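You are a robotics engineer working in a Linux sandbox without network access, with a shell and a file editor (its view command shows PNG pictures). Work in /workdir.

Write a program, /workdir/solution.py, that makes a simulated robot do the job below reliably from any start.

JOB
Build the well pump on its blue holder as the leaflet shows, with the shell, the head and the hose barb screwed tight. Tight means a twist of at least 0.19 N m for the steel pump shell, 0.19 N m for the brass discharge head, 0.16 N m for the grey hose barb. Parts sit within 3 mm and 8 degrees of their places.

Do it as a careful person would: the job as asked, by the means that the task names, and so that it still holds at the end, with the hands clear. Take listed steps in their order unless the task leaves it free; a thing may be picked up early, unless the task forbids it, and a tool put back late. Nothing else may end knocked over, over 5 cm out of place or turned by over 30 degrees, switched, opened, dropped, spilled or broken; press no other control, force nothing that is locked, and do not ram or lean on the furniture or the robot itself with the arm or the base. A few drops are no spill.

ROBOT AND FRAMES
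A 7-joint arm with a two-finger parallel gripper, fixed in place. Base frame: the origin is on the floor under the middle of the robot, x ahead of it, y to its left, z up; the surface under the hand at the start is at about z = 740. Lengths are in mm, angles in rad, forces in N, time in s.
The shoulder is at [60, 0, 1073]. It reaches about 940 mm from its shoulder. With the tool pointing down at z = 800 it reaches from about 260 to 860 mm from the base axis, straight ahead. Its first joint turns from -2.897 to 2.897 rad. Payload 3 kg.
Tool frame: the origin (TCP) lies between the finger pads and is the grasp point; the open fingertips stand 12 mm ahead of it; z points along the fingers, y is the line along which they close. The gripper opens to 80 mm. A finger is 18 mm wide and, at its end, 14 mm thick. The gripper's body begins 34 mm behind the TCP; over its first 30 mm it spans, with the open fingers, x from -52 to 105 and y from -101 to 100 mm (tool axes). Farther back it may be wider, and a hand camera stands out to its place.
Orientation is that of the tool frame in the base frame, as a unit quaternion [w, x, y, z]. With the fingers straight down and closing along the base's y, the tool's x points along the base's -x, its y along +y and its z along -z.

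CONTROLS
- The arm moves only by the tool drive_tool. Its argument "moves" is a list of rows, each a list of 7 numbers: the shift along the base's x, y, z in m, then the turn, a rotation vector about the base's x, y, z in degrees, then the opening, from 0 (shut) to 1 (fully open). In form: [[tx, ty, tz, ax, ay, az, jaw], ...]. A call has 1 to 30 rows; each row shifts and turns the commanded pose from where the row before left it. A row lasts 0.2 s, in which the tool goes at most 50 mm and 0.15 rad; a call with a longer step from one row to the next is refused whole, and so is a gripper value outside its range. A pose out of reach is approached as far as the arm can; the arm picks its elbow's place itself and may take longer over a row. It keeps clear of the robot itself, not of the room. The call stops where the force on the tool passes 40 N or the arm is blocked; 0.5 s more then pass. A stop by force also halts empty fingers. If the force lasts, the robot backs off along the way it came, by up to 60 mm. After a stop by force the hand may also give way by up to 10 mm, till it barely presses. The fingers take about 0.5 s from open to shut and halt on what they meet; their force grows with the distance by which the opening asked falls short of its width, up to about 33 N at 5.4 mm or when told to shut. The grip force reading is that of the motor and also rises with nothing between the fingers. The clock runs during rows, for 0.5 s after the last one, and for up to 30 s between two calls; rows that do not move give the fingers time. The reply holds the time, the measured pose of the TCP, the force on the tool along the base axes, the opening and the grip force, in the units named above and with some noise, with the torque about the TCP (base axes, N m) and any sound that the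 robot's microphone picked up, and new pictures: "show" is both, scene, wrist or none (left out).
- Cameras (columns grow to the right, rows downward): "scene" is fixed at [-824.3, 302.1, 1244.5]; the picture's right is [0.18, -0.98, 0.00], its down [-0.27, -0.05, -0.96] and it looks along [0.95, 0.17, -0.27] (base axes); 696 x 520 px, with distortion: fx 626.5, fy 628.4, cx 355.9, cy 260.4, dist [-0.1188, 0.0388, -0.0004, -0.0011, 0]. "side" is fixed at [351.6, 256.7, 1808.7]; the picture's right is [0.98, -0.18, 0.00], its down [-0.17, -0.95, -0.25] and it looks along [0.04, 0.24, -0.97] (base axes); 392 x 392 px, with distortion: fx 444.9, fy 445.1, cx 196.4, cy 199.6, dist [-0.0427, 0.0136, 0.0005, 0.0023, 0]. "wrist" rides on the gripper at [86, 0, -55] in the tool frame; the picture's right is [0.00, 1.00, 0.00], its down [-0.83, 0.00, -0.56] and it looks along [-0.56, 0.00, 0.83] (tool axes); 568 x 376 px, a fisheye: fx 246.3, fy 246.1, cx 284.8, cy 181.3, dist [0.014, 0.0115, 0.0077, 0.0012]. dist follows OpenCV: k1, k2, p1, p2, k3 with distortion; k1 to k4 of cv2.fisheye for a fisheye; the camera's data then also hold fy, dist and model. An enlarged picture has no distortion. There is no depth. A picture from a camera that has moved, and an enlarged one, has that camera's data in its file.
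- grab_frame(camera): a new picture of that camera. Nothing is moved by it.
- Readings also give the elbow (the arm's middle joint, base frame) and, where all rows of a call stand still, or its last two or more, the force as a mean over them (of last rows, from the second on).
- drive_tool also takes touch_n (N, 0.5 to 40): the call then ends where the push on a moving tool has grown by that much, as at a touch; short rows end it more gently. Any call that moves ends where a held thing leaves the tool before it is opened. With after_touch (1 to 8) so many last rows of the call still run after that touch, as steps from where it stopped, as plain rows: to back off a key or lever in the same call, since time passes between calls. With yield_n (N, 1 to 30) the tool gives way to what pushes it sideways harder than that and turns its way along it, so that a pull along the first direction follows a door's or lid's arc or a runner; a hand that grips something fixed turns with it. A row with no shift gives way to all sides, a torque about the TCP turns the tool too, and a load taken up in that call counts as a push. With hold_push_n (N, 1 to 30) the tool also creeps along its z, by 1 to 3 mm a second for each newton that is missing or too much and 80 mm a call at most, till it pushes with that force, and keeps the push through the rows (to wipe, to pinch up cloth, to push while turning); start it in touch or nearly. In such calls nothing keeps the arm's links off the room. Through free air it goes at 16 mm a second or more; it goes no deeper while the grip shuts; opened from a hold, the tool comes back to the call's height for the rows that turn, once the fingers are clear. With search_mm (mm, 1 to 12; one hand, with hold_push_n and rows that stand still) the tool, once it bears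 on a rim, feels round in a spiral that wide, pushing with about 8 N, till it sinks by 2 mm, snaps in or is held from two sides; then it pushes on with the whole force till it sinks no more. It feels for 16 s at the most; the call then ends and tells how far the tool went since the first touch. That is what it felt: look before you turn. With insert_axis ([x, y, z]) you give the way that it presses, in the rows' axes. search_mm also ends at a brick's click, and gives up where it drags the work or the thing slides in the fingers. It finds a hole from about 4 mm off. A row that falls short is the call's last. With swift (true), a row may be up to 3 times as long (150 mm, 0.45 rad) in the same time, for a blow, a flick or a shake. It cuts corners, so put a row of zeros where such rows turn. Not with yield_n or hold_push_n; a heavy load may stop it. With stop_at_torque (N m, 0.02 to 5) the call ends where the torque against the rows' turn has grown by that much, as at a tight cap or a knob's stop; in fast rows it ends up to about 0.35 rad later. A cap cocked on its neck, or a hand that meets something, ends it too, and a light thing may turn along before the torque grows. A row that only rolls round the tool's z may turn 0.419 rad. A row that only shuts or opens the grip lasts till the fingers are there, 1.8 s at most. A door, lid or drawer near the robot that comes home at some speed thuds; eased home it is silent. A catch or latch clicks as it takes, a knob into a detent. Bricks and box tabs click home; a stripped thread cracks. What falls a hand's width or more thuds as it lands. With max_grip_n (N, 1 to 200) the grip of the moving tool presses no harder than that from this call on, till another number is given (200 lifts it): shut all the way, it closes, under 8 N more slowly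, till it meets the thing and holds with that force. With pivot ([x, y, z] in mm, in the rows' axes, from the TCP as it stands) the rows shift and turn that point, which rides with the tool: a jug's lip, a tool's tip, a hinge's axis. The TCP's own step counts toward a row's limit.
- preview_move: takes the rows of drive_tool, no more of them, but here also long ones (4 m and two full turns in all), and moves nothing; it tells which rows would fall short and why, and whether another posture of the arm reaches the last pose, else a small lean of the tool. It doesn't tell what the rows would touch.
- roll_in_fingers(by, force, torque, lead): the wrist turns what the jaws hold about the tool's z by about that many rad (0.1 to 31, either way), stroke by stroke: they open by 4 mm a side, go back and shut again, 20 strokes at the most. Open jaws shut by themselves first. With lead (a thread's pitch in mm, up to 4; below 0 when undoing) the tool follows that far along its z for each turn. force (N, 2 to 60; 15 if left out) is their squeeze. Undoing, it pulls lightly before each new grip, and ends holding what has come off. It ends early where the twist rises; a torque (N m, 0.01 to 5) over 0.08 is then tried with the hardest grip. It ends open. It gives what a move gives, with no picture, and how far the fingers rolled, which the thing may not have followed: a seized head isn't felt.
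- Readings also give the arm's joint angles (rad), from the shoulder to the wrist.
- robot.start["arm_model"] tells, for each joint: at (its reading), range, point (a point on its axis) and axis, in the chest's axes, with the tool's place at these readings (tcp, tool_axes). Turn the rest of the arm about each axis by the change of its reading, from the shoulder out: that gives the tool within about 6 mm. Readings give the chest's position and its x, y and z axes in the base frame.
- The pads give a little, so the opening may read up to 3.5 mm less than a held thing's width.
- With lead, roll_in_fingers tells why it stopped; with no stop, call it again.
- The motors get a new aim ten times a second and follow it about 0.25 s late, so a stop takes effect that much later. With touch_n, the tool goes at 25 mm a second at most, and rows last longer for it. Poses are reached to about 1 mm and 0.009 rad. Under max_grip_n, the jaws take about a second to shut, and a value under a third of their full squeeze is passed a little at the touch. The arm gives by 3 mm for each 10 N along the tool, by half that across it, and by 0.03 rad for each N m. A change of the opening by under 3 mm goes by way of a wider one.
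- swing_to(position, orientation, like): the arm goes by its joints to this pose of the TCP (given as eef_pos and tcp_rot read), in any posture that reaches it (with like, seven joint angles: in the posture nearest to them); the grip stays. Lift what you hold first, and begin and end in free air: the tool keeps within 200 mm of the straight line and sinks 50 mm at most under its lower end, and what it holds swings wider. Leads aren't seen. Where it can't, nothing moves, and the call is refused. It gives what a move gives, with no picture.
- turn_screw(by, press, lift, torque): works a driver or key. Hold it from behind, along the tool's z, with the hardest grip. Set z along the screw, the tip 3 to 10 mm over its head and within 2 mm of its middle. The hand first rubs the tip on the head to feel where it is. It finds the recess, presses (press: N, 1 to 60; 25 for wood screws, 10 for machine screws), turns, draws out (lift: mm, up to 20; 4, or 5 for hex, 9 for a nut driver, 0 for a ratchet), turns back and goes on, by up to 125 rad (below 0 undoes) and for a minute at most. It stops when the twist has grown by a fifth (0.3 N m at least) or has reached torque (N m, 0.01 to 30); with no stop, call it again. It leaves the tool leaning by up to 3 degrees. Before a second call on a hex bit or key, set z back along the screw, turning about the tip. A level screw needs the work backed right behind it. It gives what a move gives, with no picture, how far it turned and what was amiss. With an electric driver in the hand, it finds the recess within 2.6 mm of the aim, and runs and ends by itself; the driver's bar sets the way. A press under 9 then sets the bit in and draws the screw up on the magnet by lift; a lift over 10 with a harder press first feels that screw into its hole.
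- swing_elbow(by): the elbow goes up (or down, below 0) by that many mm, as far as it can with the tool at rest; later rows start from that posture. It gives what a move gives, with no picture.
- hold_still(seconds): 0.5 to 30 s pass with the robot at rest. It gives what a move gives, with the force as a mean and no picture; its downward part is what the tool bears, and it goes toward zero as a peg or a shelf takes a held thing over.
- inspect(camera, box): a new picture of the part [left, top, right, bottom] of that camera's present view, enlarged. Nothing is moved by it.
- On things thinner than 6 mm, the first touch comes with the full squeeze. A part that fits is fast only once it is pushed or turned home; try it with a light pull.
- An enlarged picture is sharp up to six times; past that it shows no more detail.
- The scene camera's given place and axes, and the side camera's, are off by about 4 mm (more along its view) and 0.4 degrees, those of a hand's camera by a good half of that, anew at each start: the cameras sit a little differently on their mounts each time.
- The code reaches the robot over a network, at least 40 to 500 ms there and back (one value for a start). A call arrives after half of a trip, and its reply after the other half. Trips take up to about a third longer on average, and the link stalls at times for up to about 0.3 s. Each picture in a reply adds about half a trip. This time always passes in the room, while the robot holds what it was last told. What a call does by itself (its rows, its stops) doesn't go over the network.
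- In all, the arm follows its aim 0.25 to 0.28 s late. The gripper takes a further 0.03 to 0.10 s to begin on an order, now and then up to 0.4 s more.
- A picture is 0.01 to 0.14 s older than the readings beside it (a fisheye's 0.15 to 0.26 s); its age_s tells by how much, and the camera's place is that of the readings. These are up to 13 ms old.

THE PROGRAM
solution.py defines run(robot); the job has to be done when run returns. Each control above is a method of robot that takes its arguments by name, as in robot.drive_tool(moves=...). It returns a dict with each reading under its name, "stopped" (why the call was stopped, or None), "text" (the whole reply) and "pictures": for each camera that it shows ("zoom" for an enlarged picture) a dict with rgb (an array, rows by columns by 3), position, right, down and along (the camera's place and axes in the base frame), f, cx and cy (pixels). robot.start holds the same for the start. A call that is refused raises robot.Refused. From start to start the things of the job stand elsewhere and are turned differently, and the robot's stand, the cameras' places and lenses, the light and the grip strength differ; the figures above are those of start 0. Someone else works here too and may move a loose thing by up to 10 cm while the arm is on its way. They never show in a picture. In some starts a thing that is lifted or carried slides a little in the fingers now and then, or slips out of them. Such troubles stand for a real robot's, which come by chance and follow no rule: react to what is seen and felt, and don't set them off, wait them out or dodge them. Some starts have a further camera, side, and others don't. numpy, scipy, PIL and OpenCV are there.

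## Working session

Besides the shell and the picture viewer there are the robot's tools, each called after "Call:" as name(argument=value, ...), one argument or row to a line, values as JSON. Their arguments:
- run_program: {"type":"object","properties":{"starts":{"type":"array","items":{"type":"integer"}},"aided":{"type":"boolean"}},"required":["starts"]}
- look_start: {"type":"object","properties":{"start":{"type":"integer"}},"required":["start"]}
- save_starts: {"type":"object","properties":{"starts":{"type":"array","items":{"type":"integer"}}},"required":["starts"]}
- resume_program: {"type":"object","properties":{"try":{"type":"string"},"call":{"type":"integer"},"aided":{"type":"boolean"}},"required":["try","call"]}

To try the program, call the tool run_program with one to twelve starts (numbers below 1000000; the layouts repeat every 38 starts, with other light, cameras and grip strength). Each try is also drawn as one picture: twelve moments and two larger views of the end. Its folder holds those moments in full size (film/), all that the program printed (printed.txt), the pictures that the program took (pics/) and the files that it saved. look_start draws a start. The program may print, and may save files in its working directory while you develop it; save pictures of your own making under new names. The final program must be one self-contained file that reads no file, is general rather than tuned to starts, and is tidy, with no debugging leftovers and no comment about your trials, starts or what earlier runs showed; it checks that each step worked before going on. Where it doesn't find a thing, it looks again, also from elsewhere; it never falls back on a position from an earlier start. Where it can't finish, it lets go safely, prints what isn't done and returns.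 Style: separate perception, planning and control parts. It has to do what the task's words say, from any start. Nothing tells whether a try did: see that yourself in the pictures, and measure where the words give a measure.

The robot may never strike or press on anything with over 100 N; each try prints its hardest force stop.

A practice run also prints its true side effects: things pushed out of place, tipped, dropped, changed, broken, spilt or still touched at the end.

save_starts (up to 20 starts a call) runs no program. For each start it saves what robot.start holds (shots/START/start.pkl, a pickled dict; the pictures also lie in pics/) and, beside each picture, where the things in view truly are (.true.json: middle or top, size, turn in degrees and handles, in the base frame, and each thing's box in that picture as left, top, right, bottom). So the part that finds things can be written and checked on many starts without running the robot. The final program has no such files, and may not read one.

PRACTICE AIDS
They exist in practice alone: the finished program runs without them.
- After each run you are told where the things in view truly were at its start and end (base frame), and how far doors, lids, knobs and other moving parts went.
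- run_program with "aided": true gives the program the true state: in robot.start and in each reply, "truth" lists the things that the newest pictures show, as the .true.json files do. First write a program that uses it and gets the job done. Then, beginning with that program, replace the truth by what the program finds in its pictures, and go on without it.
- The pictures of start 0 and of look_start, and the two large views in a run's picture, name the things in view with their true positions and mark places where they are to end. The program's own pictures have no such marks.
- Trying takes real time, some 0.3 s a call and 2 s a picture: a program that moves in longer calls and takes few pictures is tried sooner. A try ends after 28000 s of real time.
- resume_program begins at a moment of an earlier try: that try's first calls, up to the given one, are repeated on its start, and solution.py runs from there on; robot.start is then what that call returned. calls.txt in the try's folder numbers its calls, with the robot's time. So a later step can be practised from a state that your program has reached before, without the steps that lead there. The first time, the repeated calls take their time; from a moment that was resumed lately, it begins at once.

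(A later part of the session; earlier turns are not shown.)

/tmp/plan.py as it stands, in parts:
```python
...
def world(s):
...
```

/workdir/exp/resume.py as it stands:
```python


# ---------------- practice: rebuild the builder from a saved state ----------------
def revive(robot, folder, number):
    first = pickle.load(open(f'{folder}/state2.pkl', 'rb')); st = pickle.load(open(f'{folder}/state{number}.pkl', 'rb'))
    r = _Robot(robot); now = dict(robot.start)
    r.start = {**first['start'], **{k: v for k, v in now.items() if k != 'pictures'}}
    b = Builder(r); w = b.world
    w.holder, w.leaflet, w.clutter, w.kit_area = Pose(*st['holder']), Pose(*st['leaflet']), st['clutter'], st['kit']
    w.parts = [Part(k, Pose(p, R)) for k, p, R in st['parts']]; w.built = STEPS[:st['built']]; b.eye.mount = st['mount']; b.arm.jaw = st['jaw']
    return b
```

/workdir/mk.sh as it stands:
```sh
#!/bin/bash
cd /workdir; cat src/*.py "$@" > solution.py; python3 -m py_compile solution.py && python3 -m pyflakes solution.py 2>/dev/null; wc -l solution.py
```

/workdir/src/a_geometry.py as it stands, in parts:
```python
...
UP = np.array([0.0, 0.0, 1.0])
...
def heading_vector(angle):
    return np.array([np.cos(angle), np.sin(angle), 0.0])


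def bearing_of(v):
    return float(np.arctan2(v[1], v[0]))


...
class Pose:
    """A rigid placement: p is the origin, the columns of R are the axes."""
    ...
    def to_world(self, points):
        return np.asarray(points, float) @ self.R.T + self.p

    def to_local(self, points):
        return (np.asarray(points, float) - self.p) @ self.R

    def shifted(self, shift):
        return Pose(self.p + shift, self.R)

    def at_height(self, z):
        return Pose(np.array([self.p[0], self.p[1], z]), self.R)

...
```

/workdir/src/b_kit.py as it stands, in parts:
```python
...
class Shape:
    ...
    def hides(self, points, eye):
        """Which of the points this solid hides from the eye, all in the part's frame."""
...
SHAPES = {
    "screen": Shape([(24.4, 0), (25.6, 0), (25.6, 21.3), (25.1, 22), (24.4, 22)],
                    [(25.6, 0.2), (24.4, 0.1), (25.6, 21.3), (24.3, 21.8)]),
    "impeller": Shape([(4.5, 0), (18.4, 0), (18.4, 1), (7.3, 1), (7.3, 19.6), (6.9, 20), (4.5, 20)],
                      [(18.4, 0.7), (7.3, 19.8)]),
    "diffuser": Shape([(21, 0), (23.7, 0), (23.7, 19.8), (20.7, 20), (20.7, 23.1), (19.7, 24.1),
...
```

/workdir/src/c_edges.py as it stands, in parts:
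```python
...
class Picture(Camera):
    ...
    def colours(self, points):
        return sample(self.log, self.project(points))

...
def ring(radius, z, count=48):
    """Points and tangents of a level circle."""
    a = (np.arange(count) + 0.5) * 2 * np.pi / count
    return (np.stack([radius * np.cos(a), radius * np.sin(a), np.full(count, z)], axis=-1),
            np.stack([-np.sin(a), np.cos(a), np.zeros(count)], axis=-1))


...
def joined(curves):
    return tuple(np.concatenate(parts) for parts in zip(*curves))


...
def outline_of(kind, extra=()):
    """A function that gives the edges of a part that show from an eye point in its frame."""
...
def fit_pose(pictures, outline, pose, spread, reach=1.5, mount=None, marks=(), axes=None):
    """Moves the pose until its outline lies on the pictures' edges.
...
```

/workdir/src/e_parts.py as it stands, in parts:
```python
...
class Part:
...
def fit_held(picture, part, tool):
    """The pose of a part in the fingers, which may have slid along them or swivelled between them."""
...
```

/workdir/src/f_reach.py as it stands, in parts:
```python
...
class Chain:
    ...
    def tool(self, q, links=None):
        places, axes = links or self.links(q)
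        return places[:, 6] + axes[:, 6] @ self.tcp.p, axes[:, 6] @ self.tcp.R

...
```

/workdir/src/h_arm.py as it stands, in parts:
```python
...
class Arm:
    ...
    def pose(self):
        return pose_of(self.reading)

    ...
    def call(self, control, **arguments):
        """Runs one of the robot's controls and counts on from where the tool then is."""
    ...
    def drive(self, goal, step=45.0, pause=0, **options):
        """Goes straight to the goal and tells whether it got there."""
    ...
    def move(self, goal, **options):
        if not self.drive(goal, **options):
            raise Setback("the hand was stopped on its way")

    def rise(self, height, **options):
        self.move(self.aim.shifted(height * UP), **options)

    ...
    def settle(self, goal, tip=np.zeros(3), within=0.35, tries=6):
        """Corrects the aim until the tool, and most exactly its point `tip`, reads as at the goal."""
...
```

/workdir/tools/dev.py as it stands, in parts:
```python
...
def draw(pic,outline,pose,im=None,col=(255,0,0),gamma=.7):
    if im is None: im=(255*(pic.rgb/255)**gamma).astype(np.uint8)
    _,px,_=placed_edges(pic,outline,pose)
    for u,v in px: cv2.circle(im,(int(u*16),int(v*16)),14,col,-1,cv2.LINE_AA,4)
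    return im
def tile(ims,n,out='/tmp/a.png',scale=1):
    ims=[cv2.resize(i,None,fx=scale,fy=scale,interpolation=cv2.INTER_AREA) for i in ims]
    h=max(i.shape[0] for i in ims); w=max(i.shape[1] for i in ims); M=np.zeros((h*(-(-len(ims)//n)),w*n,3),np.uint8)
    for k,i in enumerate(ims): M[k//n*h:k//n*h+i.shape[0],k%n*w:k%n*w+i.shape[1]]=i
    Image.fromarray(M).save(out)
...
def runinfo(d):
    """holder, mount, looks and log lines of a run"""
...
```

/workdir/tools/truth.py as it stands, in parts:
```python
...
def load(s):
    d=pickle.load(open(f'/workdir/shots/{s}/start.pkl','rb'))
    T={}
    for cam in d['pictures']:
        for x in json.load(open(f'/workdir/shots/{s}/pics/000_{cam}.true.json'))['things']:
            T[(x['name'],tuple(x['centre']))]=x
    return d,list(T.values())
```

Call:
run_program(
  starts=[1,11,13,16,20,24,33],
)

```text
start 1: the program ran to its end; ended at 374 s after 181 calls; force stops 0; side effects: none; picture: runs/027_start1/film.png
truly, at the start (base frame, mm): intake screen middle [917.0, 227.0, 751.0], turned 58.0 degrees; cream impeller middle [377.0, 474.0, 750.0], turned -163.0 degrees; black diffuser middle [447.0, 331.0, 752.0], turned 173.0 degrees; cream impeller middle [552.0, 478.0, 750.0], turned 13.0 degrees; black diffuser middle [539.0, 649.0, 752.0], turned 63.0 degrees; cream impeller middle [760.0, 307.0, 750.0], turned 2.0 degrees; black diffuser middle [610.0, 553.0, 752.0], turned 54.0 degrees; cream impeller middle [503.0, 580.0, 750.0], turned 8.0 degrees; black diffuser middle [472.0, 434.0, 752.0], turned -25.0 degrees; green top bearing middle [642.0, 99.0, 750.0], turned 26.0 degrees; orange check poppet middle [806.0, 383.0, 752.0], turned -64.0 degrees; steel pump shell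 middle [658.0, 240.0, 794.0], turned -14.0 degrees; brass discharge head middle [771.0, 181.0, 762.0], turned -9.0 degrees; grey hose barb middle [502.0, 245.0, 762.0], turned 0.0 degrees; blue tape reel middle [214.0, 568.0, 748.0], turned -45.0 degrees
truly, at the end (base frame, mm): intake screen middle [560.0, 186.0, 751.0], turned 28.0 degrees; cream impeller middle [377.0, 474.0, 750.0], turned -163.0 degrees; black diffuser middle [447.0, 331.0, 752.0], turned 173.0 degrees; cream impeller middle [552.0, 478.0, 750.0], turned 13.0 degrees; black diffuser middle [539.0, 649.0, 752.0], turned 63.0 degrees; cream impeller middle [760.0, 307.0, 750.0], turned 2.0 degrees; black diffuser middle [610.0, 553.0, 752.0], turned 54.0 degrees; cream impeller middle [503.0, 580.0, 750.0], turned 8.0 degrees; black diffuser middle [472.0, 434.0, 752.0], turned -25.0 degrees; green top bearing middle [642.0, 99.0, 750.0], turned 26.0 degrees; orange check poppet middle [806.0, 383.0, 752.0], turned -64.0 degrees; steel pump shell middle [543.0, 288.0, 766.0], turned 90.0 degrees; brass discharge head middle [771.0, 181.0, 762.0], turned -9.0 degrees; grey hose barb middle [435.0, 244.0, 762.0], turned 4.0 degrees; short copper riser middle [827.0, 38.0, 772.0], turned -45.0 degrees; short copper riser middle [867.0, 78.0, 772.0], turned -45.0 degrees
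Setback: the shell has left the fingers.
Setback: the hand was stopped on its way.
Setback: the hand was stopped on its way.
Setback: the hand was stopped on its way.
Setback: the hand was stopped on its way.
Setback: the hand was stopped on its way.
Setback: the hand was stopped on its way.
Setback: the hand was stopped on its way.
Setback: the hand was stopped on its way.
Setback: the hand was stopped on its way.
Setback: the hand was stopped on its way.
Setback: the hand was stopped on its way.
Not done: step 2 (screen), step 3 (impeller), step 4 (diffuser), step 5 (impeller), step 6 (diffuser), step 7 (impeller), step 8 (diffuser), step 9 (impeller), step 10 (diffuser), step 11 (bearing), step 12 (shell), step 13 (head), step 14 (poppet), step 15 (barb)

start 11: the program ran to its end; ended at 1039 s after 568 calls; force stops 0; side effects: none; picture: runs/027_start11/film.png
truly, at the start (base frame, mm): intake screen middle [377.0, 575.0, 751.0], turned 65.0 degrees; cream impeller middle [168.0, 793.0, 750.0], turned -35.0 degrees; black diffuser middle [-81.0, 527.0, 752.0], turned 125.0 degrees; cream impeller middle [8.0, 629.0, 750.0], turned -70.0 degrees; black diffuser middle [240.0, 499.0, 752.0], turned -82.0 degrees; cream impeller middle [123.0, 455.0, 750.0], turned 33.0 degrees; black diffuser middle [66.0, 542.0, 752.0], turned -106.0 degrees; cream impeller middle [56.0, 742.0, 750.0], turned -149.0 degrees; black diffuser middle [-76.0, 735.0, 752.0], turned -135.0 degrees; green top bearing middle [314.0, 762.0, 750.0], turned 42.0 degrees; orange check poppet middle [280.0, 613.0, 752.0], turned -131.0 degrees; steel pump shell middle [480.0, 769.0, 794.0], turned 92.0 degrees; brass discharge head middle [465.0, 680.0, 762.0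], turned 34.0 degrees; grey hose barb middle [391.0, 487.0, 762.0], turned 43.0 degrees
truly, at the end (base frame, mm): intake screen middle [166.0, 638.0, 789.0], turned 104.0 degrees; cream impeller middle [165.0, 638.0, 884.0], turned -60.0 degrees; black diffuser middle [165.0, 638.0, 882.0], turned 94.0 degrees; cream impeller middle [165.0, 638.0, 865.0], turned -61.0 degrees; black diffuser middle [165.0, 638.0, 822.0], turned -67.0 degrees; cream impeller middle [165.0, 638.0, 845.0], turned 58.0 degrees; black diffuser middle [165.0, 638.0, 842.0], turned -106.0 degrees; cream impeller middle [165.0, 638.0, 825.0], turned 180.0 degrees; black diffuser middle [165.0, 638.0, 862.0], turned -149.0 degrees; green top bearing middle [165.0, 638.0, 900.0], turned 90.0 degrees; orange check poppet middle [165.0, 638.0, 947.0], turned -138.0 degrees; steel pump shell middle [165.0, 638.0, 855.0], turned 108.0 degrees; brass discharge head middle [165.0, 638.0, 923.0], turned 58.0 degrees; grey hose barb middle [165.0, 638.0, 958.0], turned 71.0 degrees; well pump leaflet middle [106.0, 949.0, 873.0], turned -1.0 degrees
Setback: the diffuser does not show where it was.
Setback: the bench round the impeller does not look as before.
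Setback: the bench round the barb does not look as before.
The pump is built and screwed tight.

start 13: the program ran to its end; ended at 1226 s after 536 calls; force stops 0; side effects: none; picture: runs/027_start13/film.png
truly, at the start (base frame, mm): intake screen middle [453.0, 687.0, 751.0], turned 13.0 degrees; cream impeller middle [11.0, 453.0, 750.0], turned -149.0 degrees; black diffuser middle [119.0, 375.0, 752.0], turned -93.0 degrees; cream impeller middle [330.0, 490.0, 750.0], turned -70.0 degrees; black diffuser middle [119.0, 452.0, 752.0], turned 125.0 degrees; cream impeller middle [277.0, 712.0, 750.0], turned -41.0 degrees; black diffuser middle [34.0, 533.0, 752.0], turned -80.0 degrees; cream impeller middle [93.0, 673.0, 750.0], turned -166.0 degrees; black diffuser middle [2.0, 685.0, 752.0], turned -112.0 degrees; green top bearing middle [350.0, 420.0, 750.0], turned -104.0 degrees; orange check poppet middle [99.0, 563.0, 752.0], turned -113.0 degrees; steel pump shell middle [433.0, 421.0, 794.0], turned -142.0 degrees; brass discharge head middle [367.0, 591.0, 762.0], turned -141.0 degrees; grey hose barb middle [222.0, 442.0, 762.0], turned 34.0 degrees
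truly, at the end (base frame, mm): intake screen middle [215.0, 588.0, 789.0], turned 37.0 degrees; cream impeller middle [215.0, 588.0, 845.0], turned -179.0 degrees; black diffuser middle [215.0, 588.0, 862.0], turned -64.0 degrees; cream impeller middle [215.0, 588.0, 865.0], turned -61.0 degrees; black diffuser middle [215.0, 588.0, 842.0], turned 155.0 degrees; cream impeller middle [215.0, 588.0, 884.0], turned -67.0 degrees; black diffuser middle [215.0, 588.0, 882.0], turned -89.0 degrees; cream impeller middle [215.0, 588.0, 825.0], turned 180.0 degrees; black diffuser middle [215.0, 588.0, 822.0], turned -142.0 degrees; green top bearing middle [215.0, 588.0, 900.0], turned -75.0 degrees; orange check poppet middle [215.0, 588.0, 947.0], turned -131.0 degrees; steel pump shell middle [215.0, 588.0, 855.0], turned -113.0 degrees; brass discharge head middle [215.0, 588.0, 923.0], turned -146.0 degrees; grey hose barb middle [215.0, 588.0, 957.0], turned 31.0 degrees; well pump leaflet middle [206.0, 904.0, 873.0], turned -8.0 degrees
Setback: the diffuser does not show where it was.
Setback: the bench round the barb does not look as before.
The pump is built and screwed tight.

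start 16: the program ran to its end; ended at 1129 s after 585 calls; force stops 0; side effects: none; picture: runs/027_start16/film.png
truly, at the start (base frame, mm): intake screen middle [205.0, 450.0, 751.0], turned 53.0 degrees; cream impeller middle [7.0, 597.0, 750.0], turned -10.0 degrees; black diffuser middle [84.0, 719.0, 752.0], turned -138.0 degrees; cream impeller middle [283.0, 510.0, 750.0], turned -15.0 degrees; black diffuser middle [112.0, 535.0, 752.0], turned -22.0 degrees; cream impeller middle [-24.0, 661.0, 750.0], turned 170.0 degrees; black diffuser middle [60.0, 643.0, 752.0], turned -44.0 degrees; cream impeller middle [340.0, 732.0, 750.0], turned -134.0 degrees; black diffuser middle [162.0, 843.0, 752.0], turned 65.0 degrees; green top bearing middle [564.0, 634.0, 750.0], turned -126.0 degrees; orange check poppet middle [242.0, 787.0, 752.0], turned 25.0 degrees; steel pump shell middle [444.0, 625.0, 794.0], turned 74.0 degrees; brass discharge head middle [327.0, 581.0, 762.0], turned -177.0 degrees; grey hose barb middle [314.0, 418.0, 762.0], turned -133.0 degrees; short copper riser middle [474.0, 321.0, 772.0], turned -45.0 degrees; short copper riser middle [513.0, 361.0, 772.0], turned -45.0 degrees
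truly, at the end (base frame, mm): intake screen middle [249.0, 653.0, 789.0], turned 78.0 degrees; cream impeller middle [250.0, 653.0, 845.0], turned -45.0 degrees; black diffuser middle [249.0, 653.0, 882.0], turned -153.0 degrees; cream impeller middle [250.0, 653.0, 865.0], turned 19.0 degrees; black diffuser middle [249.0, 653.0, 842.0], turned -9.0 degrees; cream impeller middle [250.0, 653.0, 825.0], turned 135.0 degrees; black diffuser middle [249.0, 653.0, 862.0], turned -61.0 degrees; cream impeller middle [250.0, 653.0, 885.0], turned -100.0 degrees; black diffuser middle [249.0, 653.0, 822.0], turned 50.0 degrees; green top bearing middle [250.0, 653.0, 900.0], turned -130.0 degrees; orange check poppet middle [250.0, 652.0, 947.0], turned -24.0 degrees; steel pump shell middle [250.0, 653.0, 855.0], turned 73.0 degrees; brass discharge head middle [250.0, 653.0, 923.0], turned 175.0 degrees; grey hose barb middle [250.0, 653.0, 958.0], turned -117.0 degrees; well pump leaflet middle [429.0, 913.0, 873.0], turned -53.0 degrees
Setback: the bench round the shell does not look as before.
Setback: the bench round the barb does not look as before.
The pump is built and screwed tight.

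start 20: the program ran to its end; ended at 956 s after 515 calls; force stops 0; side effects: none; picture: runs/027_start20/film.png
truly, at the start (base frame, mm): intake screen middle [440.0, -362.0, 751.0], turned -34.0 degrees; cream impeller middle [452.0, -45.0, 750.0], turned 63.0 degrees; black diffuser middle [369.0, -32.0, 752.0], turned 131.0 degrees; cream impeller middle [611.0, -117.0, 750.0], turned 158.0 degrees; black diffuser middle [635.0, 19.0, 752.0], turned 145.0 degrees; cream impeller middle [387.0, -195.0, 750.0], turned 22.0 degrees; black diffuser middle [507.0, 34.0, 752.0], turned -106.0 degrees; cream impeller middle [299.0, -69.0, 750.0], turned -94.0 degrees; black diffuser middle [650.0, 118.0, 752.0], turned -51.0 degrees; green top bearing middle [403.0, -268.0, 750.0], turned 142.0 degrees; orange check poppet middle [413.0, -436.0, 752.0], turned 115.0 degrees; steel pump shell middle [295.0, -496.0, 794.0], turned -156.0 degrees; brass discharge head middle [580.0, -331.0, 762.0], turned -14.0 degrees; grey hose barb middle [536.0, -476.0, 762.0], turned -56.0 degrees; green lubricant tin middle [543.0, 250.0, 749.0], turned -82.0 degrees; yellow gasket carton middle [450.0, 250.0, 749.0], turned -6.0 degrees
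truly, at the end (base frame, mm): intake screen middle [488.0, -165.0, 789.0], turned -34.0 degrees; cream impeller middle [488.0, -165.0, 845.0], turned 30.0 degrees; black diffuser middle [488.0, -166.0, 842.0], turned 116.0 degrees; cream impeller middle [488.0, -165.0, 825.0], turned 150.0 degrees; black diffuser middle [488.0, -165.0, 862.0], turned 142.0 degrees; cream impeller middle [488.0, -165.0, 865.0], turned 33.0 degrees; black diffuser middle [488.0, -165.0, 822.0], turned -106.0 degrees; cream impeller middle [488.0, -165.0, 885.0], turned -24.0 degrees; black diffuser middle [488.0, -165.0, 882.0], turned -83.0 degrees; green top bearing middle [488.0, -165.0, 900.0], turned 159.0 degrees; orange check poppet middle [487.0, -165.0, 947.0], turned 144.0 degrees; steel pump shell middle [488.0, -165.0, 855.0], turned -110.0 degrees; brass discharge head middle [488.0, -165.0, 923.0], turned -3.0 degrees; grey hose barb middle [488.0, -165.0, 957.0], turned -25.0 degrees; well pump leaflet middle [813.0, -178.0, 873.0], turned -93.0 degrees
Setback: the diffuser does not show where it was.
The pump is built and screwed tight.

start 24: the program ran to its end; ended at 1528 s after 1148 calls; force stops 0; side effects: none; picture: runs/027_start24/film.png
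truly, at the start (base frame, mm): intake screen middle [677.0, -481.0, 751.0], turned 23.0 degrees; cream impeller middle [516.0, -285.0, 750.0], turned 156.0 degrees; black diffuser middle [626.0, -176.0, 752.0], turned 178.0 degrees; cream impeller middle [356.0, 100.0, 750.0], turned -3.0 degrees; black diffuser middle [616.0, 81.0, 752.0], turned -97.0 degrees; cream impeller middle [423.0, -197.0, 750.0], turned -42.0 degrees; black diffuser middle [541.0, 33.0, 752.0], turned 46.0 degrees; cream impeller middle [452.0, 20.0, 750.0], turned 179.0 degrees; black diffuser middle [456.0, -94.0, 752.0], turned -20.0 degrees; green top bearing middle [332.0, -486.0, 750.0], turned 149.0 degrees; orange check poppet middle [418.0, -308.0, 752.0], turned -56.0 degrees; steel pump shell middle [597.0, -306.0, 794.0], turned 46.0 degrees; brass discharge head middle [655.0, -37.0, 762.0], turned 125.0 degrees; grey hose barb middle [669.0, -391.0, 762.0], turned -108.0 degrees
truly, at the end (base frame, mm): intake screen middle [538.0, -165.0, 789.0], turned -35.0 degrees; cream impeller middle [538.0, -165.0, 865.0], turned 156.0 degrees; black diffuser middle [538.0, -165.0, 882.0], turned 163.0 degrees; cream impeller middle [538.0, -165.0, 885.0], turned -30.0 degrees; black diffuser middle [538.0, -165.0, 822.0], turned -127.0 degrees; cream impeller middle [538.0, -165.0, 825.0], turned -30.0 degrees; black diffuser middle [538.0, -165.0, 842.0], turned 31.0 degrees; cream impeller middle [538.0, -165.0, 845.0], turned 150.0 degrees; black diffuser middle [538.0, -165.0, 862.0], turned -20.0 degrees; green top bearing middle [538.0, -165.0, 900.0], turned -167.0 degrees; orange check poppet middle [339.0, -367.0, 752.0], turned -48.0 degrees; steel pump shell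 middle [538.0, -165.0, 855.0], turned 62.0 degrees; brass discharge head middle [538.0, -165.0, 923.0], turned 114.0 degrees; grey hose barb middle [669.0, -391.0, 762.0], turned -108.0 degrees; short copper riser middle [462.0, -558.0, 772.0], turned -90.0 degrees; short copper riser middle [518.0, -558.0, 772.0], turned -90.0 degrees
Setback: the screen does not show where it was.
Setback: the poppet does not go onto the pump.
Setback: the poppet does not go onto the pump.
Setback: the poppet does not go onto the pump.
Setback: the poppet does not go onto the pump.
Setback: the poppet does not go onto the pump.
Setback: the poppet does not go onto the pump.
Not done: step 14 (poppet), step 15 (barb)

start 33: the program ran to its end; ended at 1066 s after 537 calls; force stops 0; side effects: none; picture: runs/027_start33/film.png
truly, at the start (base frame, mm): intake screen middle [491.0, 317.0, 751.0], turned -92.0 degrees; cream impeller middle [47.0, 405.0, 750.0], turned -149.0 degrees; black diffuser middle [151.0, 491.0, 752.0], turned 99.0 degrees; cream impeller middle [383.0, 505.0, 750.0], turned -46.0 degrees; black diffuser middle [133.0, 362.0, 752.0], turned -149.0 degrees; cream impeller middle [388.0, 365.0, 750.0], turned -110.0 degrees; black diffuser middle [121.0, 614.0, 752.0], turned 16.0 degrees; cream impeller middle [31.0, 545.0, 750.0], turned -17.0 degrees; black diffuser middle [-11.0, 627.0, 752.0], turned 6.0 degrees; green top bearing middle [220.0, 311.0, 750.0], turned -60.0 degrees; orange check poppet middle [484.0, 603.0, 752.0], turned -118.0 degrees; steel pump shell middle [248.0, 613.0, 794.0], turned 102.0 degrees; brass discharge head middle [464.0, 475.0, 762.0], turned 111.0 degrees; grey hose barb middle [320.0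, 583.0, 762.0], turned 159.0 degrees; yellow gasket carton middle [-150.0, 450.0, 749.0], turned 84.0 degrees
truly, at the end (base frame, mm): intake screen middle [265.0, 488.0, 789.0], turned -56.0 degrees; cream impeller middle [265.0, 488.0, 865.0], turned 179.0 degrees; black diffuser middle [265.0, 488.0, 862.0], turned 99.0 degrees; cream impeller middle [265.0, 488.0, 885.0], turned -60.0 degrees; black diffuser middle [265.0, 488.0, 842.0], turned -134.0 degrees; cream impeller middle [265.0, 488.0, 845.0], turned -120.0 degrees; black diffuser middle [265.0, 488.0, 882.0], turned 1.0 degrees; cream impeller middle [265.0, 488.0, 825.0], turned 0.0 degrees; black diffuser middle [265.0, 488.0, 822.0], turned -24.0 degrees; green top bearing middle [265.0, 488.0, 900.0], turned -56.0 degrees; orange check poppet middle [265.0, 488.0, 947.0], turned -105.0 degrees; steel pump shell middle [265.0, 488.0, 855.0], turned 102.0 degrees; brass discharge head middle [265.0, 488.0, 923.0], turned 121.0 degrees; grey hose barb middle [265.0, 488.0, 958.0], turned 152.0 degrees; well pump leaflet middle [205.0, 819.0, 873.0], turned -1.0 degrees
Setback: the bench round the impeller does not look as before.
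The pump is built and screwed tight.
```

```bash
cd /workdir; python3 tools/chk.py 027 | cut -c1-150 | grep -v "survey\|bench round"; echo; sed 's/stopped in row \([0-9]*\): the force on the tool changed.*tool got/touch/' runs/027_start1/log.txt | sed -n '8,44p' | cut -c1-190
```

```text
# 027_start1 [181 t374.4 c144] END  holder [603.15 369.76 740.3 
   51 s2 sound ['heard: thud']
   52 s2 drive_tool STOP the held thing left the tool; the commanded pose is now the measured one [657.0, 240.2, 961.4] F [0.7, 0.2, 0.9]
   55 s2 SETBACK put_down the shell has left the fingers
   128 s2 SETBACK put_down the hand was stopped on its way
   133 s2 SETBACK put_down the hand was stopped on its way
   138 s2 SETBACK put_down the hand was stopped on its way
   143 s2 SETBACK put_down the hand was stopped on its way
   148 s2 SETBACK put_down the hand was stopped on its way
   153 s2 SETBACK put_down the hand was stopped on its way
   158 s2 SETBACK put_down the hand was stopped on its way
   163 s2 SETBACK put_down the hand was stopped on its way
   168 s2 SETBACK put_down the hand was stopped on its way
   173 s2 SETBACK put_down the hand was stopped on its way
   touches s2:39 s2:40 s2:39 s2:39 s2:40 s2:40 s2:40 s2:40 s2:40 s2:39 s2:40 s2:39 12
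# 027_start11 [568 t1038.7 c104] END holder [164.98 637.95 740.33
   100 s4 close 0.05 [-4.69  2.42]
   100 s4 SETBACK take the diffuser does not show where it was
   touches s4:89 s8:130 s12:155 s14:226 s15:233 5
# 027_start13 [536 t1225.3 c93] END  holder [214.83 587.78 741.2 
   46 s2 close 0.41 [ 1.55 -0.09]
   160 s6 close 0.1 [-3.11  4.07]
   160 s6 SETBACK take the diffuser does not show where it was
   touches s4:90 s6:110 s7:145 s8:130 s10:150 s12:156 6
# 027_start16 [585 t1128.8 c109] END holder [249.5  652.71 740.13
   46 s2 close 0.41 [-0.11 -0.05]
   86 s3 inhand 0.7 102 [-0.8   0.46 -0.  ] [  0.     0.   -11.98]
   314 s11 inhand 0.52 131 [ 0.6   0.39 -0.63] [-0.    0.35  0.  ]
   318 s11 parked [ -5.14 625.19 740.13]
   403 s12 inhand 0.63 125 [ 2.06  0.46 -2.14] [-0.    0.22  0.  ]
   474 s13 twist 0.37 z [  0.4   0.3 194.8]
   touches s4:90 s7:162 s11:90 s11:176 s12:249 s12:154 s14:228 s15:232 8
# 027_start20 [515 t956.3 c88] END 4 holder [ 487.92 -165.    740.27
   90 s3 inhand 0.74 103 [-0.33  0.3   0.  ] [ 0.02  0.03 -7.62]
   220 s8 close 0.06 [-2.58 -4.38]
   220 s8 SETBACK take the diffuser does not show where it was
   293 s9 parked [ 307.54 -364.65  740.27]
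   383 s12 inhand 0.74 131 [ 1.74  0.32 -0.63] [-0.    0.39  0.  ]
   touches s4:89 s6:109 s8:129 s9:24 s12:155 s13:201 s15:233 7
# 027_start24 [1148 t1527.6 c153] EN holder [ 537.96 -164.99  739.55
   46 s2 close 0.06 [-2.63 -4.34]
   46 s2 SETBACK take the screen does not show where it was
   88 s2 inhand 0.69 171 [-0.12 -0.    3.23] [-0.    1.61  0.  ]
   95 s2 parked [ 537.19 -424.98  739.55]
   101 s2 close 0.41 [-0.09  0.18]
   148 s3 inhand 0.87 99 [-0.53 -0.02  0.  ] [  0.29  -2.89 -10.27]
   389 s12 inhand 0.66 128 [ 2.51  0.01 -2.02] [ 0.    0.25 -0.02]
   477 s14 inhand 0.85 76 [-2.48 -0.04  0.86] [ 0.   -2.34  0.01]
   547 s14 SETBACK put_on the poppet does not go onto the pump
   555 s14 parked [ 337.37 -364.39  739.55]
   598 s14 inhand 0.87 72 [-2.27  0.03  0.7 ] [-0.   -2.28 -0.01]
   678 s14 SETBACK put_on the poppet does not go onto the pump
   touches s2:24 s3:181 s4:88 s6:108 s7:139 s8:129 s10:149 s12:155 s13:198 s14:225 s14:226 s14:226 s14:226 s14:226 s14:226 s14:226 s14:226 s14:226 s14
# 027_start33 [537 t1065.9 c84] END  holder [264.95 488.02 740.65
   57 s2 inhand 0.69 159 [ 1.76  0.01 -0.25] [-0.    0.03  0.  ]
   149 s5 inhand 0.61 101 [-0.02 -0.13  0.  ] [ 0.02  0.02 11.79]
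   touches s3:153 s4:89 s6:109 s10:150 s12:156 s13:200 s14:225 s15:233 8

[46 t82.3 c51]   close 0.61 [-0.52 -0.94]
[51 t88.3 c51]     sound ['heard: thud']
[51 t89.6 c51]   taken op 45.5 held [ 0.13 -0.06 89.6 ]
[52 t89.6 c51]     drive_tool STOP stopped in row 1: the held thing left the tool; the commanded pose is now the measured one [657.0, 240.2, 961.4] F [0.7, 0.2, 0.9] T [0.01, -0.04, -0.01] o
[55 t95.5 c52] SETBACK put_down the shell has left the fingers
[112 t176.5 c133] survey 13 hea[771 182]0.97 bea[642  99]0.92 pop[807 383]0.98 dif[538 651]0.96 dif[609 554]0.95 dif[471 434]0.94 dif[446 330]0.94 imp[759 307]0.92 imp[552 479]0.91 imp[502 5
[112 t176.5 c133] == step 2 (screen)
[112 t176.5 c136]  take screen [916. 227.] [322. 120.] lean 48 head -12 cost 5.0
[117 t217.4 c136]   close 0.43 [ 0.24 -0.07]
[124 t226.8 c136]   taken op 52.7 held [-9.94  0.04 15.7 ]
[127 t231.4 c138]   inhand 0.69 161 [ 1.22 -0.41 -0.51] [-0. -1.  0.]
[128 t231.4 c138]     drive_tool STOP touch [556.5, 189.0, 779.4] F [-0.8, -0.1, 1.4] T [0.17, -0.07, 0.03] op 52.7 {}
[128 t238.3 c138] SETBACK put_down the hand was stopped on its way
[132 t245.8 c139]   inhand 0.69 161 [-0. -0. -0.] [0. 0. 0.]
[133 t245.8 c139]     drive_tool STOP touch [556.3, 190.3, 779.7] F [-0.5, -0.4, 1.0] T [0.1, -0.07, 0.05] op 52.7 {}
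[133 t251.8 c139] SETBACK put_down the hand was stopped on its way
[137 t259.2 c139]   inhand 0.69 161 [ 0. -0.  0.] [0. 0. 0.]
[138 t259.2 c139]     drive_tool STOP touch [556.9, 189.9, 779.4] F [-1.5, -0.2, 3.1] T [0.29, -0.1, 0.13] op 52.7 {}
[138 t265.0 c139] SETBACK put_down the hand was stopped on its way
[142 t272.5 c140]   inhand 0.7 161 [ 0. -0.  0.] [0. 0. 0.]
[143 t272.5 c140]     drive_tool STOP touch [556.5, 190.0, 779.4] F [-0.8, 0.0, 2.3] T [0.26, -0.13, 0.06] op 52.7 {}
[143 t278.4 c140] SETBACK put_down the hand was stopped on its way
[147 t286.0 c141]   inhand 0.7 161 [ 0. -0.  0.] [0. 0. 0.]
[148 t286.0 c141]     drive_tool STOP touch [557.2, 190.7, 779.6] F [-1.4, -0.7, 3.0] T [0.27, -0.12, 0.13] op 52.7 {}
[148 t291.7 c141] SETBACK put_down the hand was stopped on its way
[152 t299.2 c141]   inhand 0.7 161 [ 0. -0.  0.] [0. 0. 0.]
[153 t299.2 c141]     drive_tool STOP touch [557.0, 190.5, 779.7] F [-0.9, -0.4, 3.6] T [0.44, -0.21, -0.04] op 52.7 {}
[153 t304.9 c141] SETBACK put_down the hand was stopped on its way
[157 t312.4 c142]   inhand 0.69 161 [ 0. -0.  0.] [0. 0. 0.]
[158 t312.4 c142]     drive_tool STOP touch [556.3, 190.7, 779.6] F [-1.1, 0.2, 1.7] T [0.24, -0.11, 0.01] op 52.7 {}
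[158 t318.1 c142] SETBACK put_down the hand was stopped on its way
[162 t325.6 c142]   inhand 0.7 161 [ 0.   -0.01  0.  ] [0. 0. 0.]
[163 t325.6 c143]     drive_tool STOP touch [556.8, 190.3, 779.9] F [-2.5, -0.5, 3.2] T [0.42, -0.19, 0.05] op 52.7 {}
[163 t331.3 c143] SETBACK put_down the hand was stopped on its way
[167 t338.7 c143]   inhand 0.7 161 [0. 0. 0.] [0. 0. 0.]
[168 t338.7 c143]     drive_tool STOP touch [556.5, 190.1, 779.6] F [0.3, -0.1, 1.2] T [0.17, -0.06, 0.02] op 52.7 {}
[168 t344.5 c143] SETBACK put_down the hand was stopped on its way
```

View /workdir/runs/027_start1/film.png

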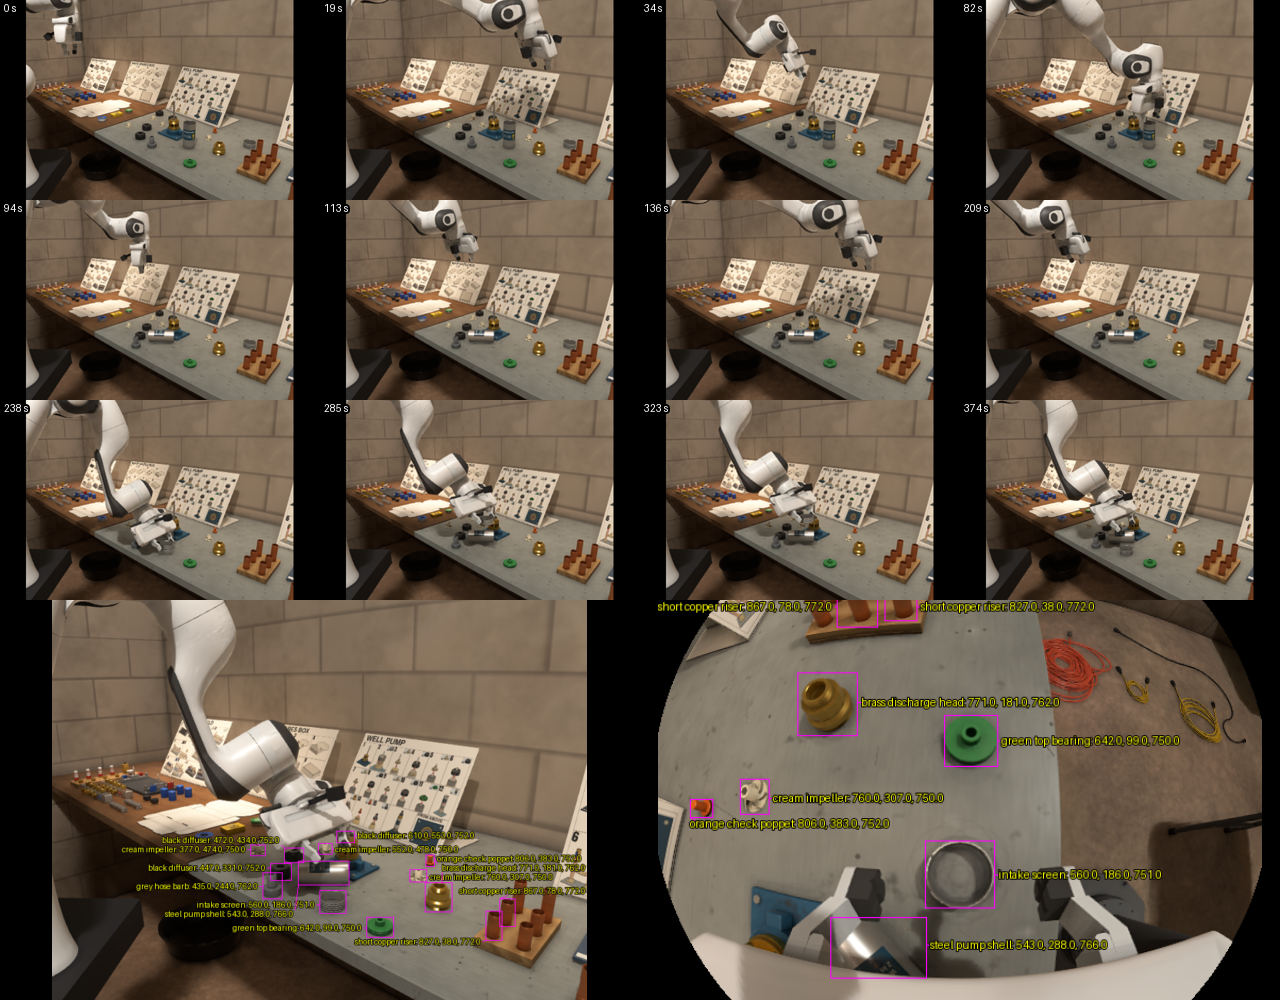

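```bash
cd /workdir; sed 's/stopped in row \([0-9]*\): the force on the tool changed.*tool got/touch/' runs/027_start24/log.txt | sed -n '/== step 14/,$p' | head -12 | cut -c1-170; cat > /tmp/v.py <<'E'
exec(open('/workdir/tools/dev.py').read())
np.set_printoptions(precision=2,suppress=True)
H,log,pic=runinfo('/workdir/runs/027_start24')
l=[l for n,l in log if l.startswith('taken') and n<477][-1]; hp=np.array([float(x) for x in l.split('[')[1].strip(']').split()])
p=pic(477); tool=p.tool; part=Part('poppet',Pose(tool.to_world(hp),np.eye(3)))
f=fit_held(p,part,tool); print(f.match,f.count,H.to_local(f.pose.p),np.degrees(f.pose.tilt),fit_pose([p],outline_of('poppet'),part.pose,[0]*6).match, pickle.load(open('/workdir/runs/027_start24/state2.pkl','rb'))['mount'])
im=draw(p,outline_of('poppet'),part.pose); im2=draw(p,outline_of('poppet'),f.pose,None,(0,255,0))
tile([im,im2],2)
E
python3 /tmp/v.py
```

```text
[455 t807.2 c95] == step 14 (poppet)
[455 t807.2 c96]  take poppet [ 418. -308.] [ 143. -119.] lean 0 head -165 cost 0.4
[459 t811.8 c96]   wide pop[ 418 -308]0.87
[461 t816.2 c96]   close 0.89 [0.58 0.21]
[469 t825.8 c96]   taken op 11.1 held [ 0.85  0.05 22.25]
[472 t828.4 c96]   inhand 0.73 75 [-0.75  0.02  0.  ] [0. 0. 0.]
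[475 t830.4 c96]     drive_tool STOP touch [538.5, -165.0, 965.1] F [-0.7, 1.1, 1.5] T [0.03, 0.04, 0.0] op 11.1 {}
[477 t833.2 c97]   inhand 0.85 76 [-2.48 -0.04  0.86] [ 0.   -2.34  0.01]
[486 t840.8 c97]     drive_tool STOP touch [537.2, -165.9, 966.3] F [0.1, 0.0, 0.6] T [0.0, 0.01, -0.02] op 11.1 {}
[488 t843.5 c97]   inhand 0.81 70 [ 0.57 -0.02  0.02] [ 0.    2.44 -0.01]
[494 t847.9 c97]     drive_tool STOP touch [537.4, -165.7, 965.8] F [0.1, 1.0, -0.6] T [0.02, -0.04, -0.03] op 11.1 {}
[496 t850.7 c97]   inhand 0.84 72 [ 0.86  0.06 -0.  ] [-0.    4.64 -0.01]
0.7880709692764706 75 [ -1.05   1.77 211.88] 2.135082584439364 0.1350451668315309 [ 1.42  1.15 -1.24  0.    0.    0.  ]
```

View /tmp/a.png

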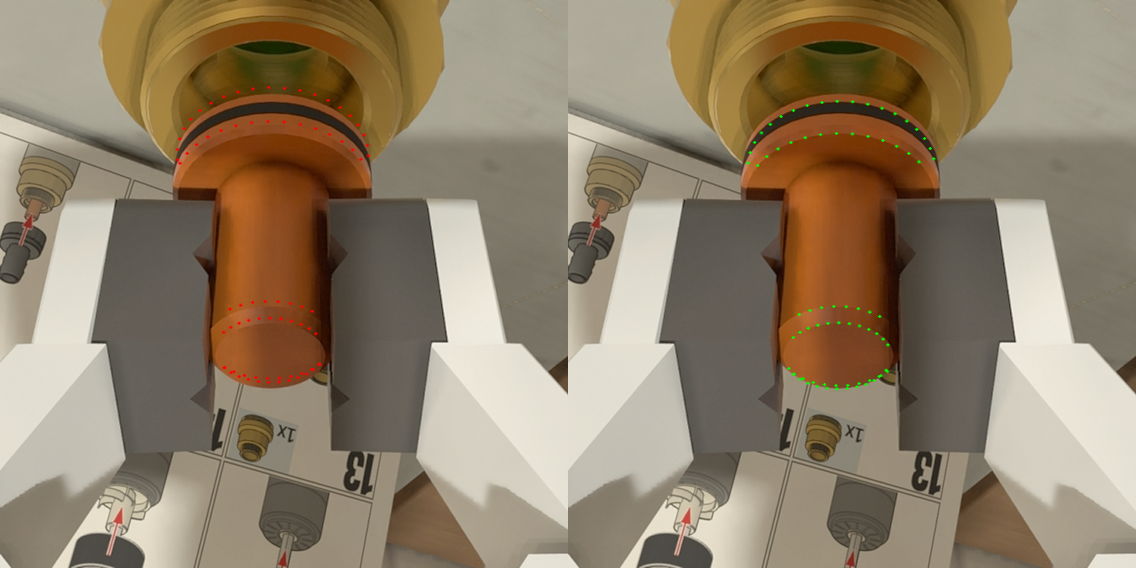

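```bash
cd /workdir; cat > /tmp/v.py <<'E'
exec(open('/workdir/tools/dev.py').read())
np.set_printoptions(precision=2,suppress=True,linewidth=200)
top=lambda eye:(lambda c:tuple(v[~SHAPES['poppet'].hides(c[0],eye)] for v in c))(joined([ring(5,24,40),ring(6,23,40)]))
for d in sorted(glob.glob('/workdir/runs/02[57]_start*')):
    try: H,log,pic=runinfo(d)
    except Exception: continue
    i=[k for k,(n,l) in enumerate(log) if l.startswith('== step 14')]
    if not i: continue
    rest=log[i[0]:]; tk=next(l for n,l in rest if l.startswith('take ')); l=next(l for n,l in rest if l.startswith('taken')); n,li=next((n,l) for n,l in rest if l.startswith('inhand'))
    hp=np.array([float(x) for x in l.split('[')[1].strip(']').split()]); p=pic(n); tool=p.tool; pose=Pose(tool.to_world(hp),np.eye(3))
    f=fit_pose([p],top,pose,(2,2,0,0,0,0),1.5); pose2=f.pose
    eye=pose2.to_local(p.pose.p); b=bearing_of(eye); zs=np.arange(-2,8,.1)
    P=np.array([[10.6*heading_vector(b+a)+z*UP for z in zs] for a in np.linspace(-.4,.4,9)])
    g=np.linalg.norm(np.diff(p.colours(pose2.to_world(P)).mean(0),axis=0),axis=1)
    pk=[(round(zs[k]+.05,1),round(float(g[k]),2)) for k in range(1,len(g)-1) if g[k]>g[k-1] and g[k]>=g[k+1] and g[k]>.045]
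    print(d[-11:],tk.split('lean')[1].split()[0],li[7:36],'top',round(f.match,2),tool.R.T@(pose2.p-pose.p),' '.join(f'{a:.1f}:{b}' for a,b in pk), 'T',sum('STOP' in l for n,l in rest[:next(k for k,(n,l) in enumerate(rest+[(0,'== step 15')]) if l.startswith('== step 15'))]))
E
python3 /tmp/v.py
cat > /tmp/x.py <<'E'
def run(robot):
    b = revive(robot, '/workdir/runs/027_start24', 14); arm = b.arm; arm.jaw = 0
    start = arm.pose; H = b.world.holder
    for off in ([0, 0, 0], [1.5, 0, 0], [0, 1.5, 0], [-2.5, 0, 0], [0, -2.5, 0], [2, 2, 0]):
        g = start.shifted(np.array(off, float))
        arm.move(g.at_height(975)); arm.settle(g.at_height(970))
        arm.drive(g.at_height(961), step=2.5, touch_n=6); z = arm.pose.p[2]; t = arm.reading['t']
        r = arm.call('drive_tool', moves=[[0.0] * 7] * 3, show='none', hold_push_n=8, search_mm=4, insert_axis=[0, 0, -1])
        print(off, 'touch', z, '->', arm.pose.p - [*start.p[:2], 0], 'F', r['ft_force'], round(r['t'] - t, 1), r['stopped'], [l for l in r['text'].split('\n') if 'search' in l or 'felt' in l])
        arm.rise(12, step=5)
E
./mk.sh exp/debug.py exp/resume.py /tmp/x.py
```

```text
025_start15 0 0.7 78 [-0.25 -0.05  0.  ] [0 top 0.87 [-0.1  -0.14 -0.  ] 1.1:0.35 2.3:0.53 3.9:0.5 5.5:0.33 6.7:0.28 T 0
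025_start19 0 0.69 75 [-0.34  0.06 -0.  ] [ top 0.73 [-0.38 -0.04 -0.  ] -1.3:0.06 -1.1:0.05 0.6:0.49 1.5:0.13 1.8:0.64 3.5:0.64 5.1:0.09 6.3:0.27 T 0
/025_start3 0 0.65 72 [0.49 0.06 0.  ] [0.  top 0.85 [0.63 0.02 0.  ] -0.4:0.07 -0.2:0.07 0.8:0.05 1.2:0.31 2.5:0.4 4.0:0.44 6.8:0.21 T 0
025_start31 0 0.71 70 [-0.53 -0.01 -0.  ] [ top 0.81 [-0.62 -0.04 -0.  ] -0.9:0.05 -0.3:0.07 0.5:0.38 0.8:0.06 1.7:0.56 3.1:0.27 3.4:0.64 5.0:0.07 6.2:0.29 T 0
/025_start7 0 0.7 74 [ 0.2  -0.42  0.  ] [0 top 0.79 [ 0.15 -0.35  0.  ] -1.5:0.05 -1.0:0.1 -0.4:0.06 0.4:0.06 1.0:0.4 1.2:0.09 2.1:0.65 3.8:0.71 4.1:0.11 5.4:0.07 6.6:0.4 T 0
027_start11 0 0.7 73 [-0.19  0.03 -0.  ] [0 top 0.78 [-0.17 -0.01 -0.  ] -1.3:0.06 -0.9:0.07 0.7:0.1 1.0:0.46 2.1:0.78 3.8:0.93 4.1:0.16 5.4:0.14 5.6:0.05 6.6:0.44 T 1
027_start13 0 0.67 78 [ 0.46  0.63 -0.  ] [ top 0.71 [ 0.71  0.69 -0.  ] -1.3:0.09 0.4:0.05 1.0:0.07 1.3:0.38 2.5:0.6 4.1:0.65 4.4:0.11 5.7:0.05 6.6:0.05 6.9:0.36 T 0
027_start16 30 0.91 60 [-0.19  0.41 -0.11] [ top 0.95 [-0.16  0.45 -0.1 ] 0.7:0.31 1.7:0.31 2.3:0.12 3.6:0.25 4.2:0.07 5.2:0.08 T 1
027_start20 0 0.78 75 [-0.29  0.35  0.  ] [ top 0.84 [-0.24  0.32  0.  ] 0.3:0.07 0.9:0.47 1.2:0.09 2.0:0.59 3.6:0.51 5.3:0.37 5.6:0.05 6.5:0.23 T 0
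027_start24 0 0.73 75 [-0.75  0.02  0.  ] [ top 0.86 [-0.77  0.12  0.  ] 0.6:0.38 0.9:0.06 1.7:0.53 3.4:0.66 6.3:0.27 T 60
027_start33 0 0.7 69 [ 0.11 -0.01  0.  ] [0 top 0.88 [ 0.24  0.11 -0.  ] 0.9:0.06 1.3:0.37 2.5:0.45 4.0:0.44 5.6:0.25 6.9:0.18 T 1
1941 solution.py
```

Call:
resume_program(
  try="027_start24",
  call=474,
)

```text
start 24: the program ran to its end; ended at 915 s after 50 calls; force stops 0; side effects: wp poppet is still touched; picture: runs/028_start24/film.png
truly, at the start (base frame, mm): intake screen middle [677.0, -481.0, 751.0], turned 23.0 degrees; cream impeller middle [516.0, -285.0, 750.0], turned 156.0 degrees; black diffuser middle [626.0, -176.0, 752.0], turned 178.0 degrees; cream impeller middle [356.0, 100.0, 750.0], turned -3.0 degrees; black diffuser middle [616.0, 81.0, 752.0], turned -97.0 degrees; cream impeller middle [423.0, -197.0, 750.0], turned -42.0 degrees; black diffuser middle [541.0, 33.0, 752.0], turned 46.0 degrees; cream impeller middle [452.0, 20.0, 750.0], turned 179.0 degrees; black diffuser middle [456.0, -94.0, 752.0], turned -20.0 degrees; green top bearing middle [332.0, -486.0, 750.0], turned 149.0 degrees; orange check poppet middle [418.0, -308.0, 752.0], turned -56.0 degrees; steel pump shell middle [597.0, -306.0, 794.0], turned 46.0 degrees; brass discharge head middle [655.0, -37.0, 762.0], turned 125.0 degrees; grey hose barb middle [669.0, -391.0, 762.0], turned -108.0 degrees
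truly, at the end (base frame, mm): intake screen middle [538.0, -165.0, 789.0], turned -35.0 degrees; cream impeller middle [538.0, -165.0, 865.0], turned 156.0 degrees; black diffuser middle [538.0, -165.0, 882.0], turned 163.0 degrees; cream impeller middle [538.0, -165.0, 885.0], turned -30.0 degrees; black diffuser middle [538.0, -165.0, 822.0], turned -127.0 degrees; cream impeller middle [538.0, -165.0, 825.0], turned -30.0 degrees; black diffuser middle [538.0, -165.0, 842.0], turned 31.0 degrees; cream impeller middle [538.0, -165.0, 845.0], turned 150.0 degrees; black diffuser middle [538.0, -165.0, 862.0], turned -20.0 degrees; green top bearing middle [538.0, -165.0, 900.0], turned -167.0 degrees; orange check poppet middle [539.0, -165.0, 963.0], turned -46.0 degrees; steel pump shell middle [538.0, -165.0, 855.0], turned 62.0 degrees; brass discharge head middle [538.0, -165.0, 923.0], turned 114.0 degrees; grey hose barb middle [669.0, -391.0, 762.0], turned -108.0 degrees; well pump leaflet middle [864.0, -169.0, 873.0], turned -89.0 degrees; long copper riser middle [574.0, -558.0, 782.0], turned -90.0 degrees
[0, 0, 0] touch 964.8 -> [  0.7   1.  957.2] F [1.5, 0.2, -0.5] 6.5 stopped in row 3: it sank and bears again, or is held from two sides; the commanded pose is now the measured one []
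[1.5, 0, 0] touch 965.0 -> [  1.3   0.5 957.2] F [-0.9, 0.4, 2.5] 2.9 stopped in row 3: it sank and bears again, or is held from two sides; the commanded pose is now the measured one []
[0, 1.5, 0] touch 964.2 -> [  1.6   1.2 957.4] F [0.5, -0.1, 0.2] 6.7 stopped in row 3: it sank and bears again, or is held from two sides; the commanded pose is now the measured one []
[-2.5, 0, 0] touch 966.4 -> [  1.2   0.4 957.1] F [0.3, -0.3, 0.4] 14.8 stopped in row 3: it sank and bears again, or is held from two sides; the commanded pose is now the measured one []
[0, -2.5, 0] touch 963.7 -> [  1.2   1.  957.1] F [0.1, -0.8, 0.4] 4.8 stopped in row 3: it sank and bears again, or is held from two sides; the commanded pose is now the measured one []
[2, 2, 0] touch 962.8 -> [  1.9   1.3 957.2] F [-1.2, -1.2, -0.7] 6.6 stopped in row 3: it sank and bears again, or is held from two sides; the commanded pose is now the measured one []
```

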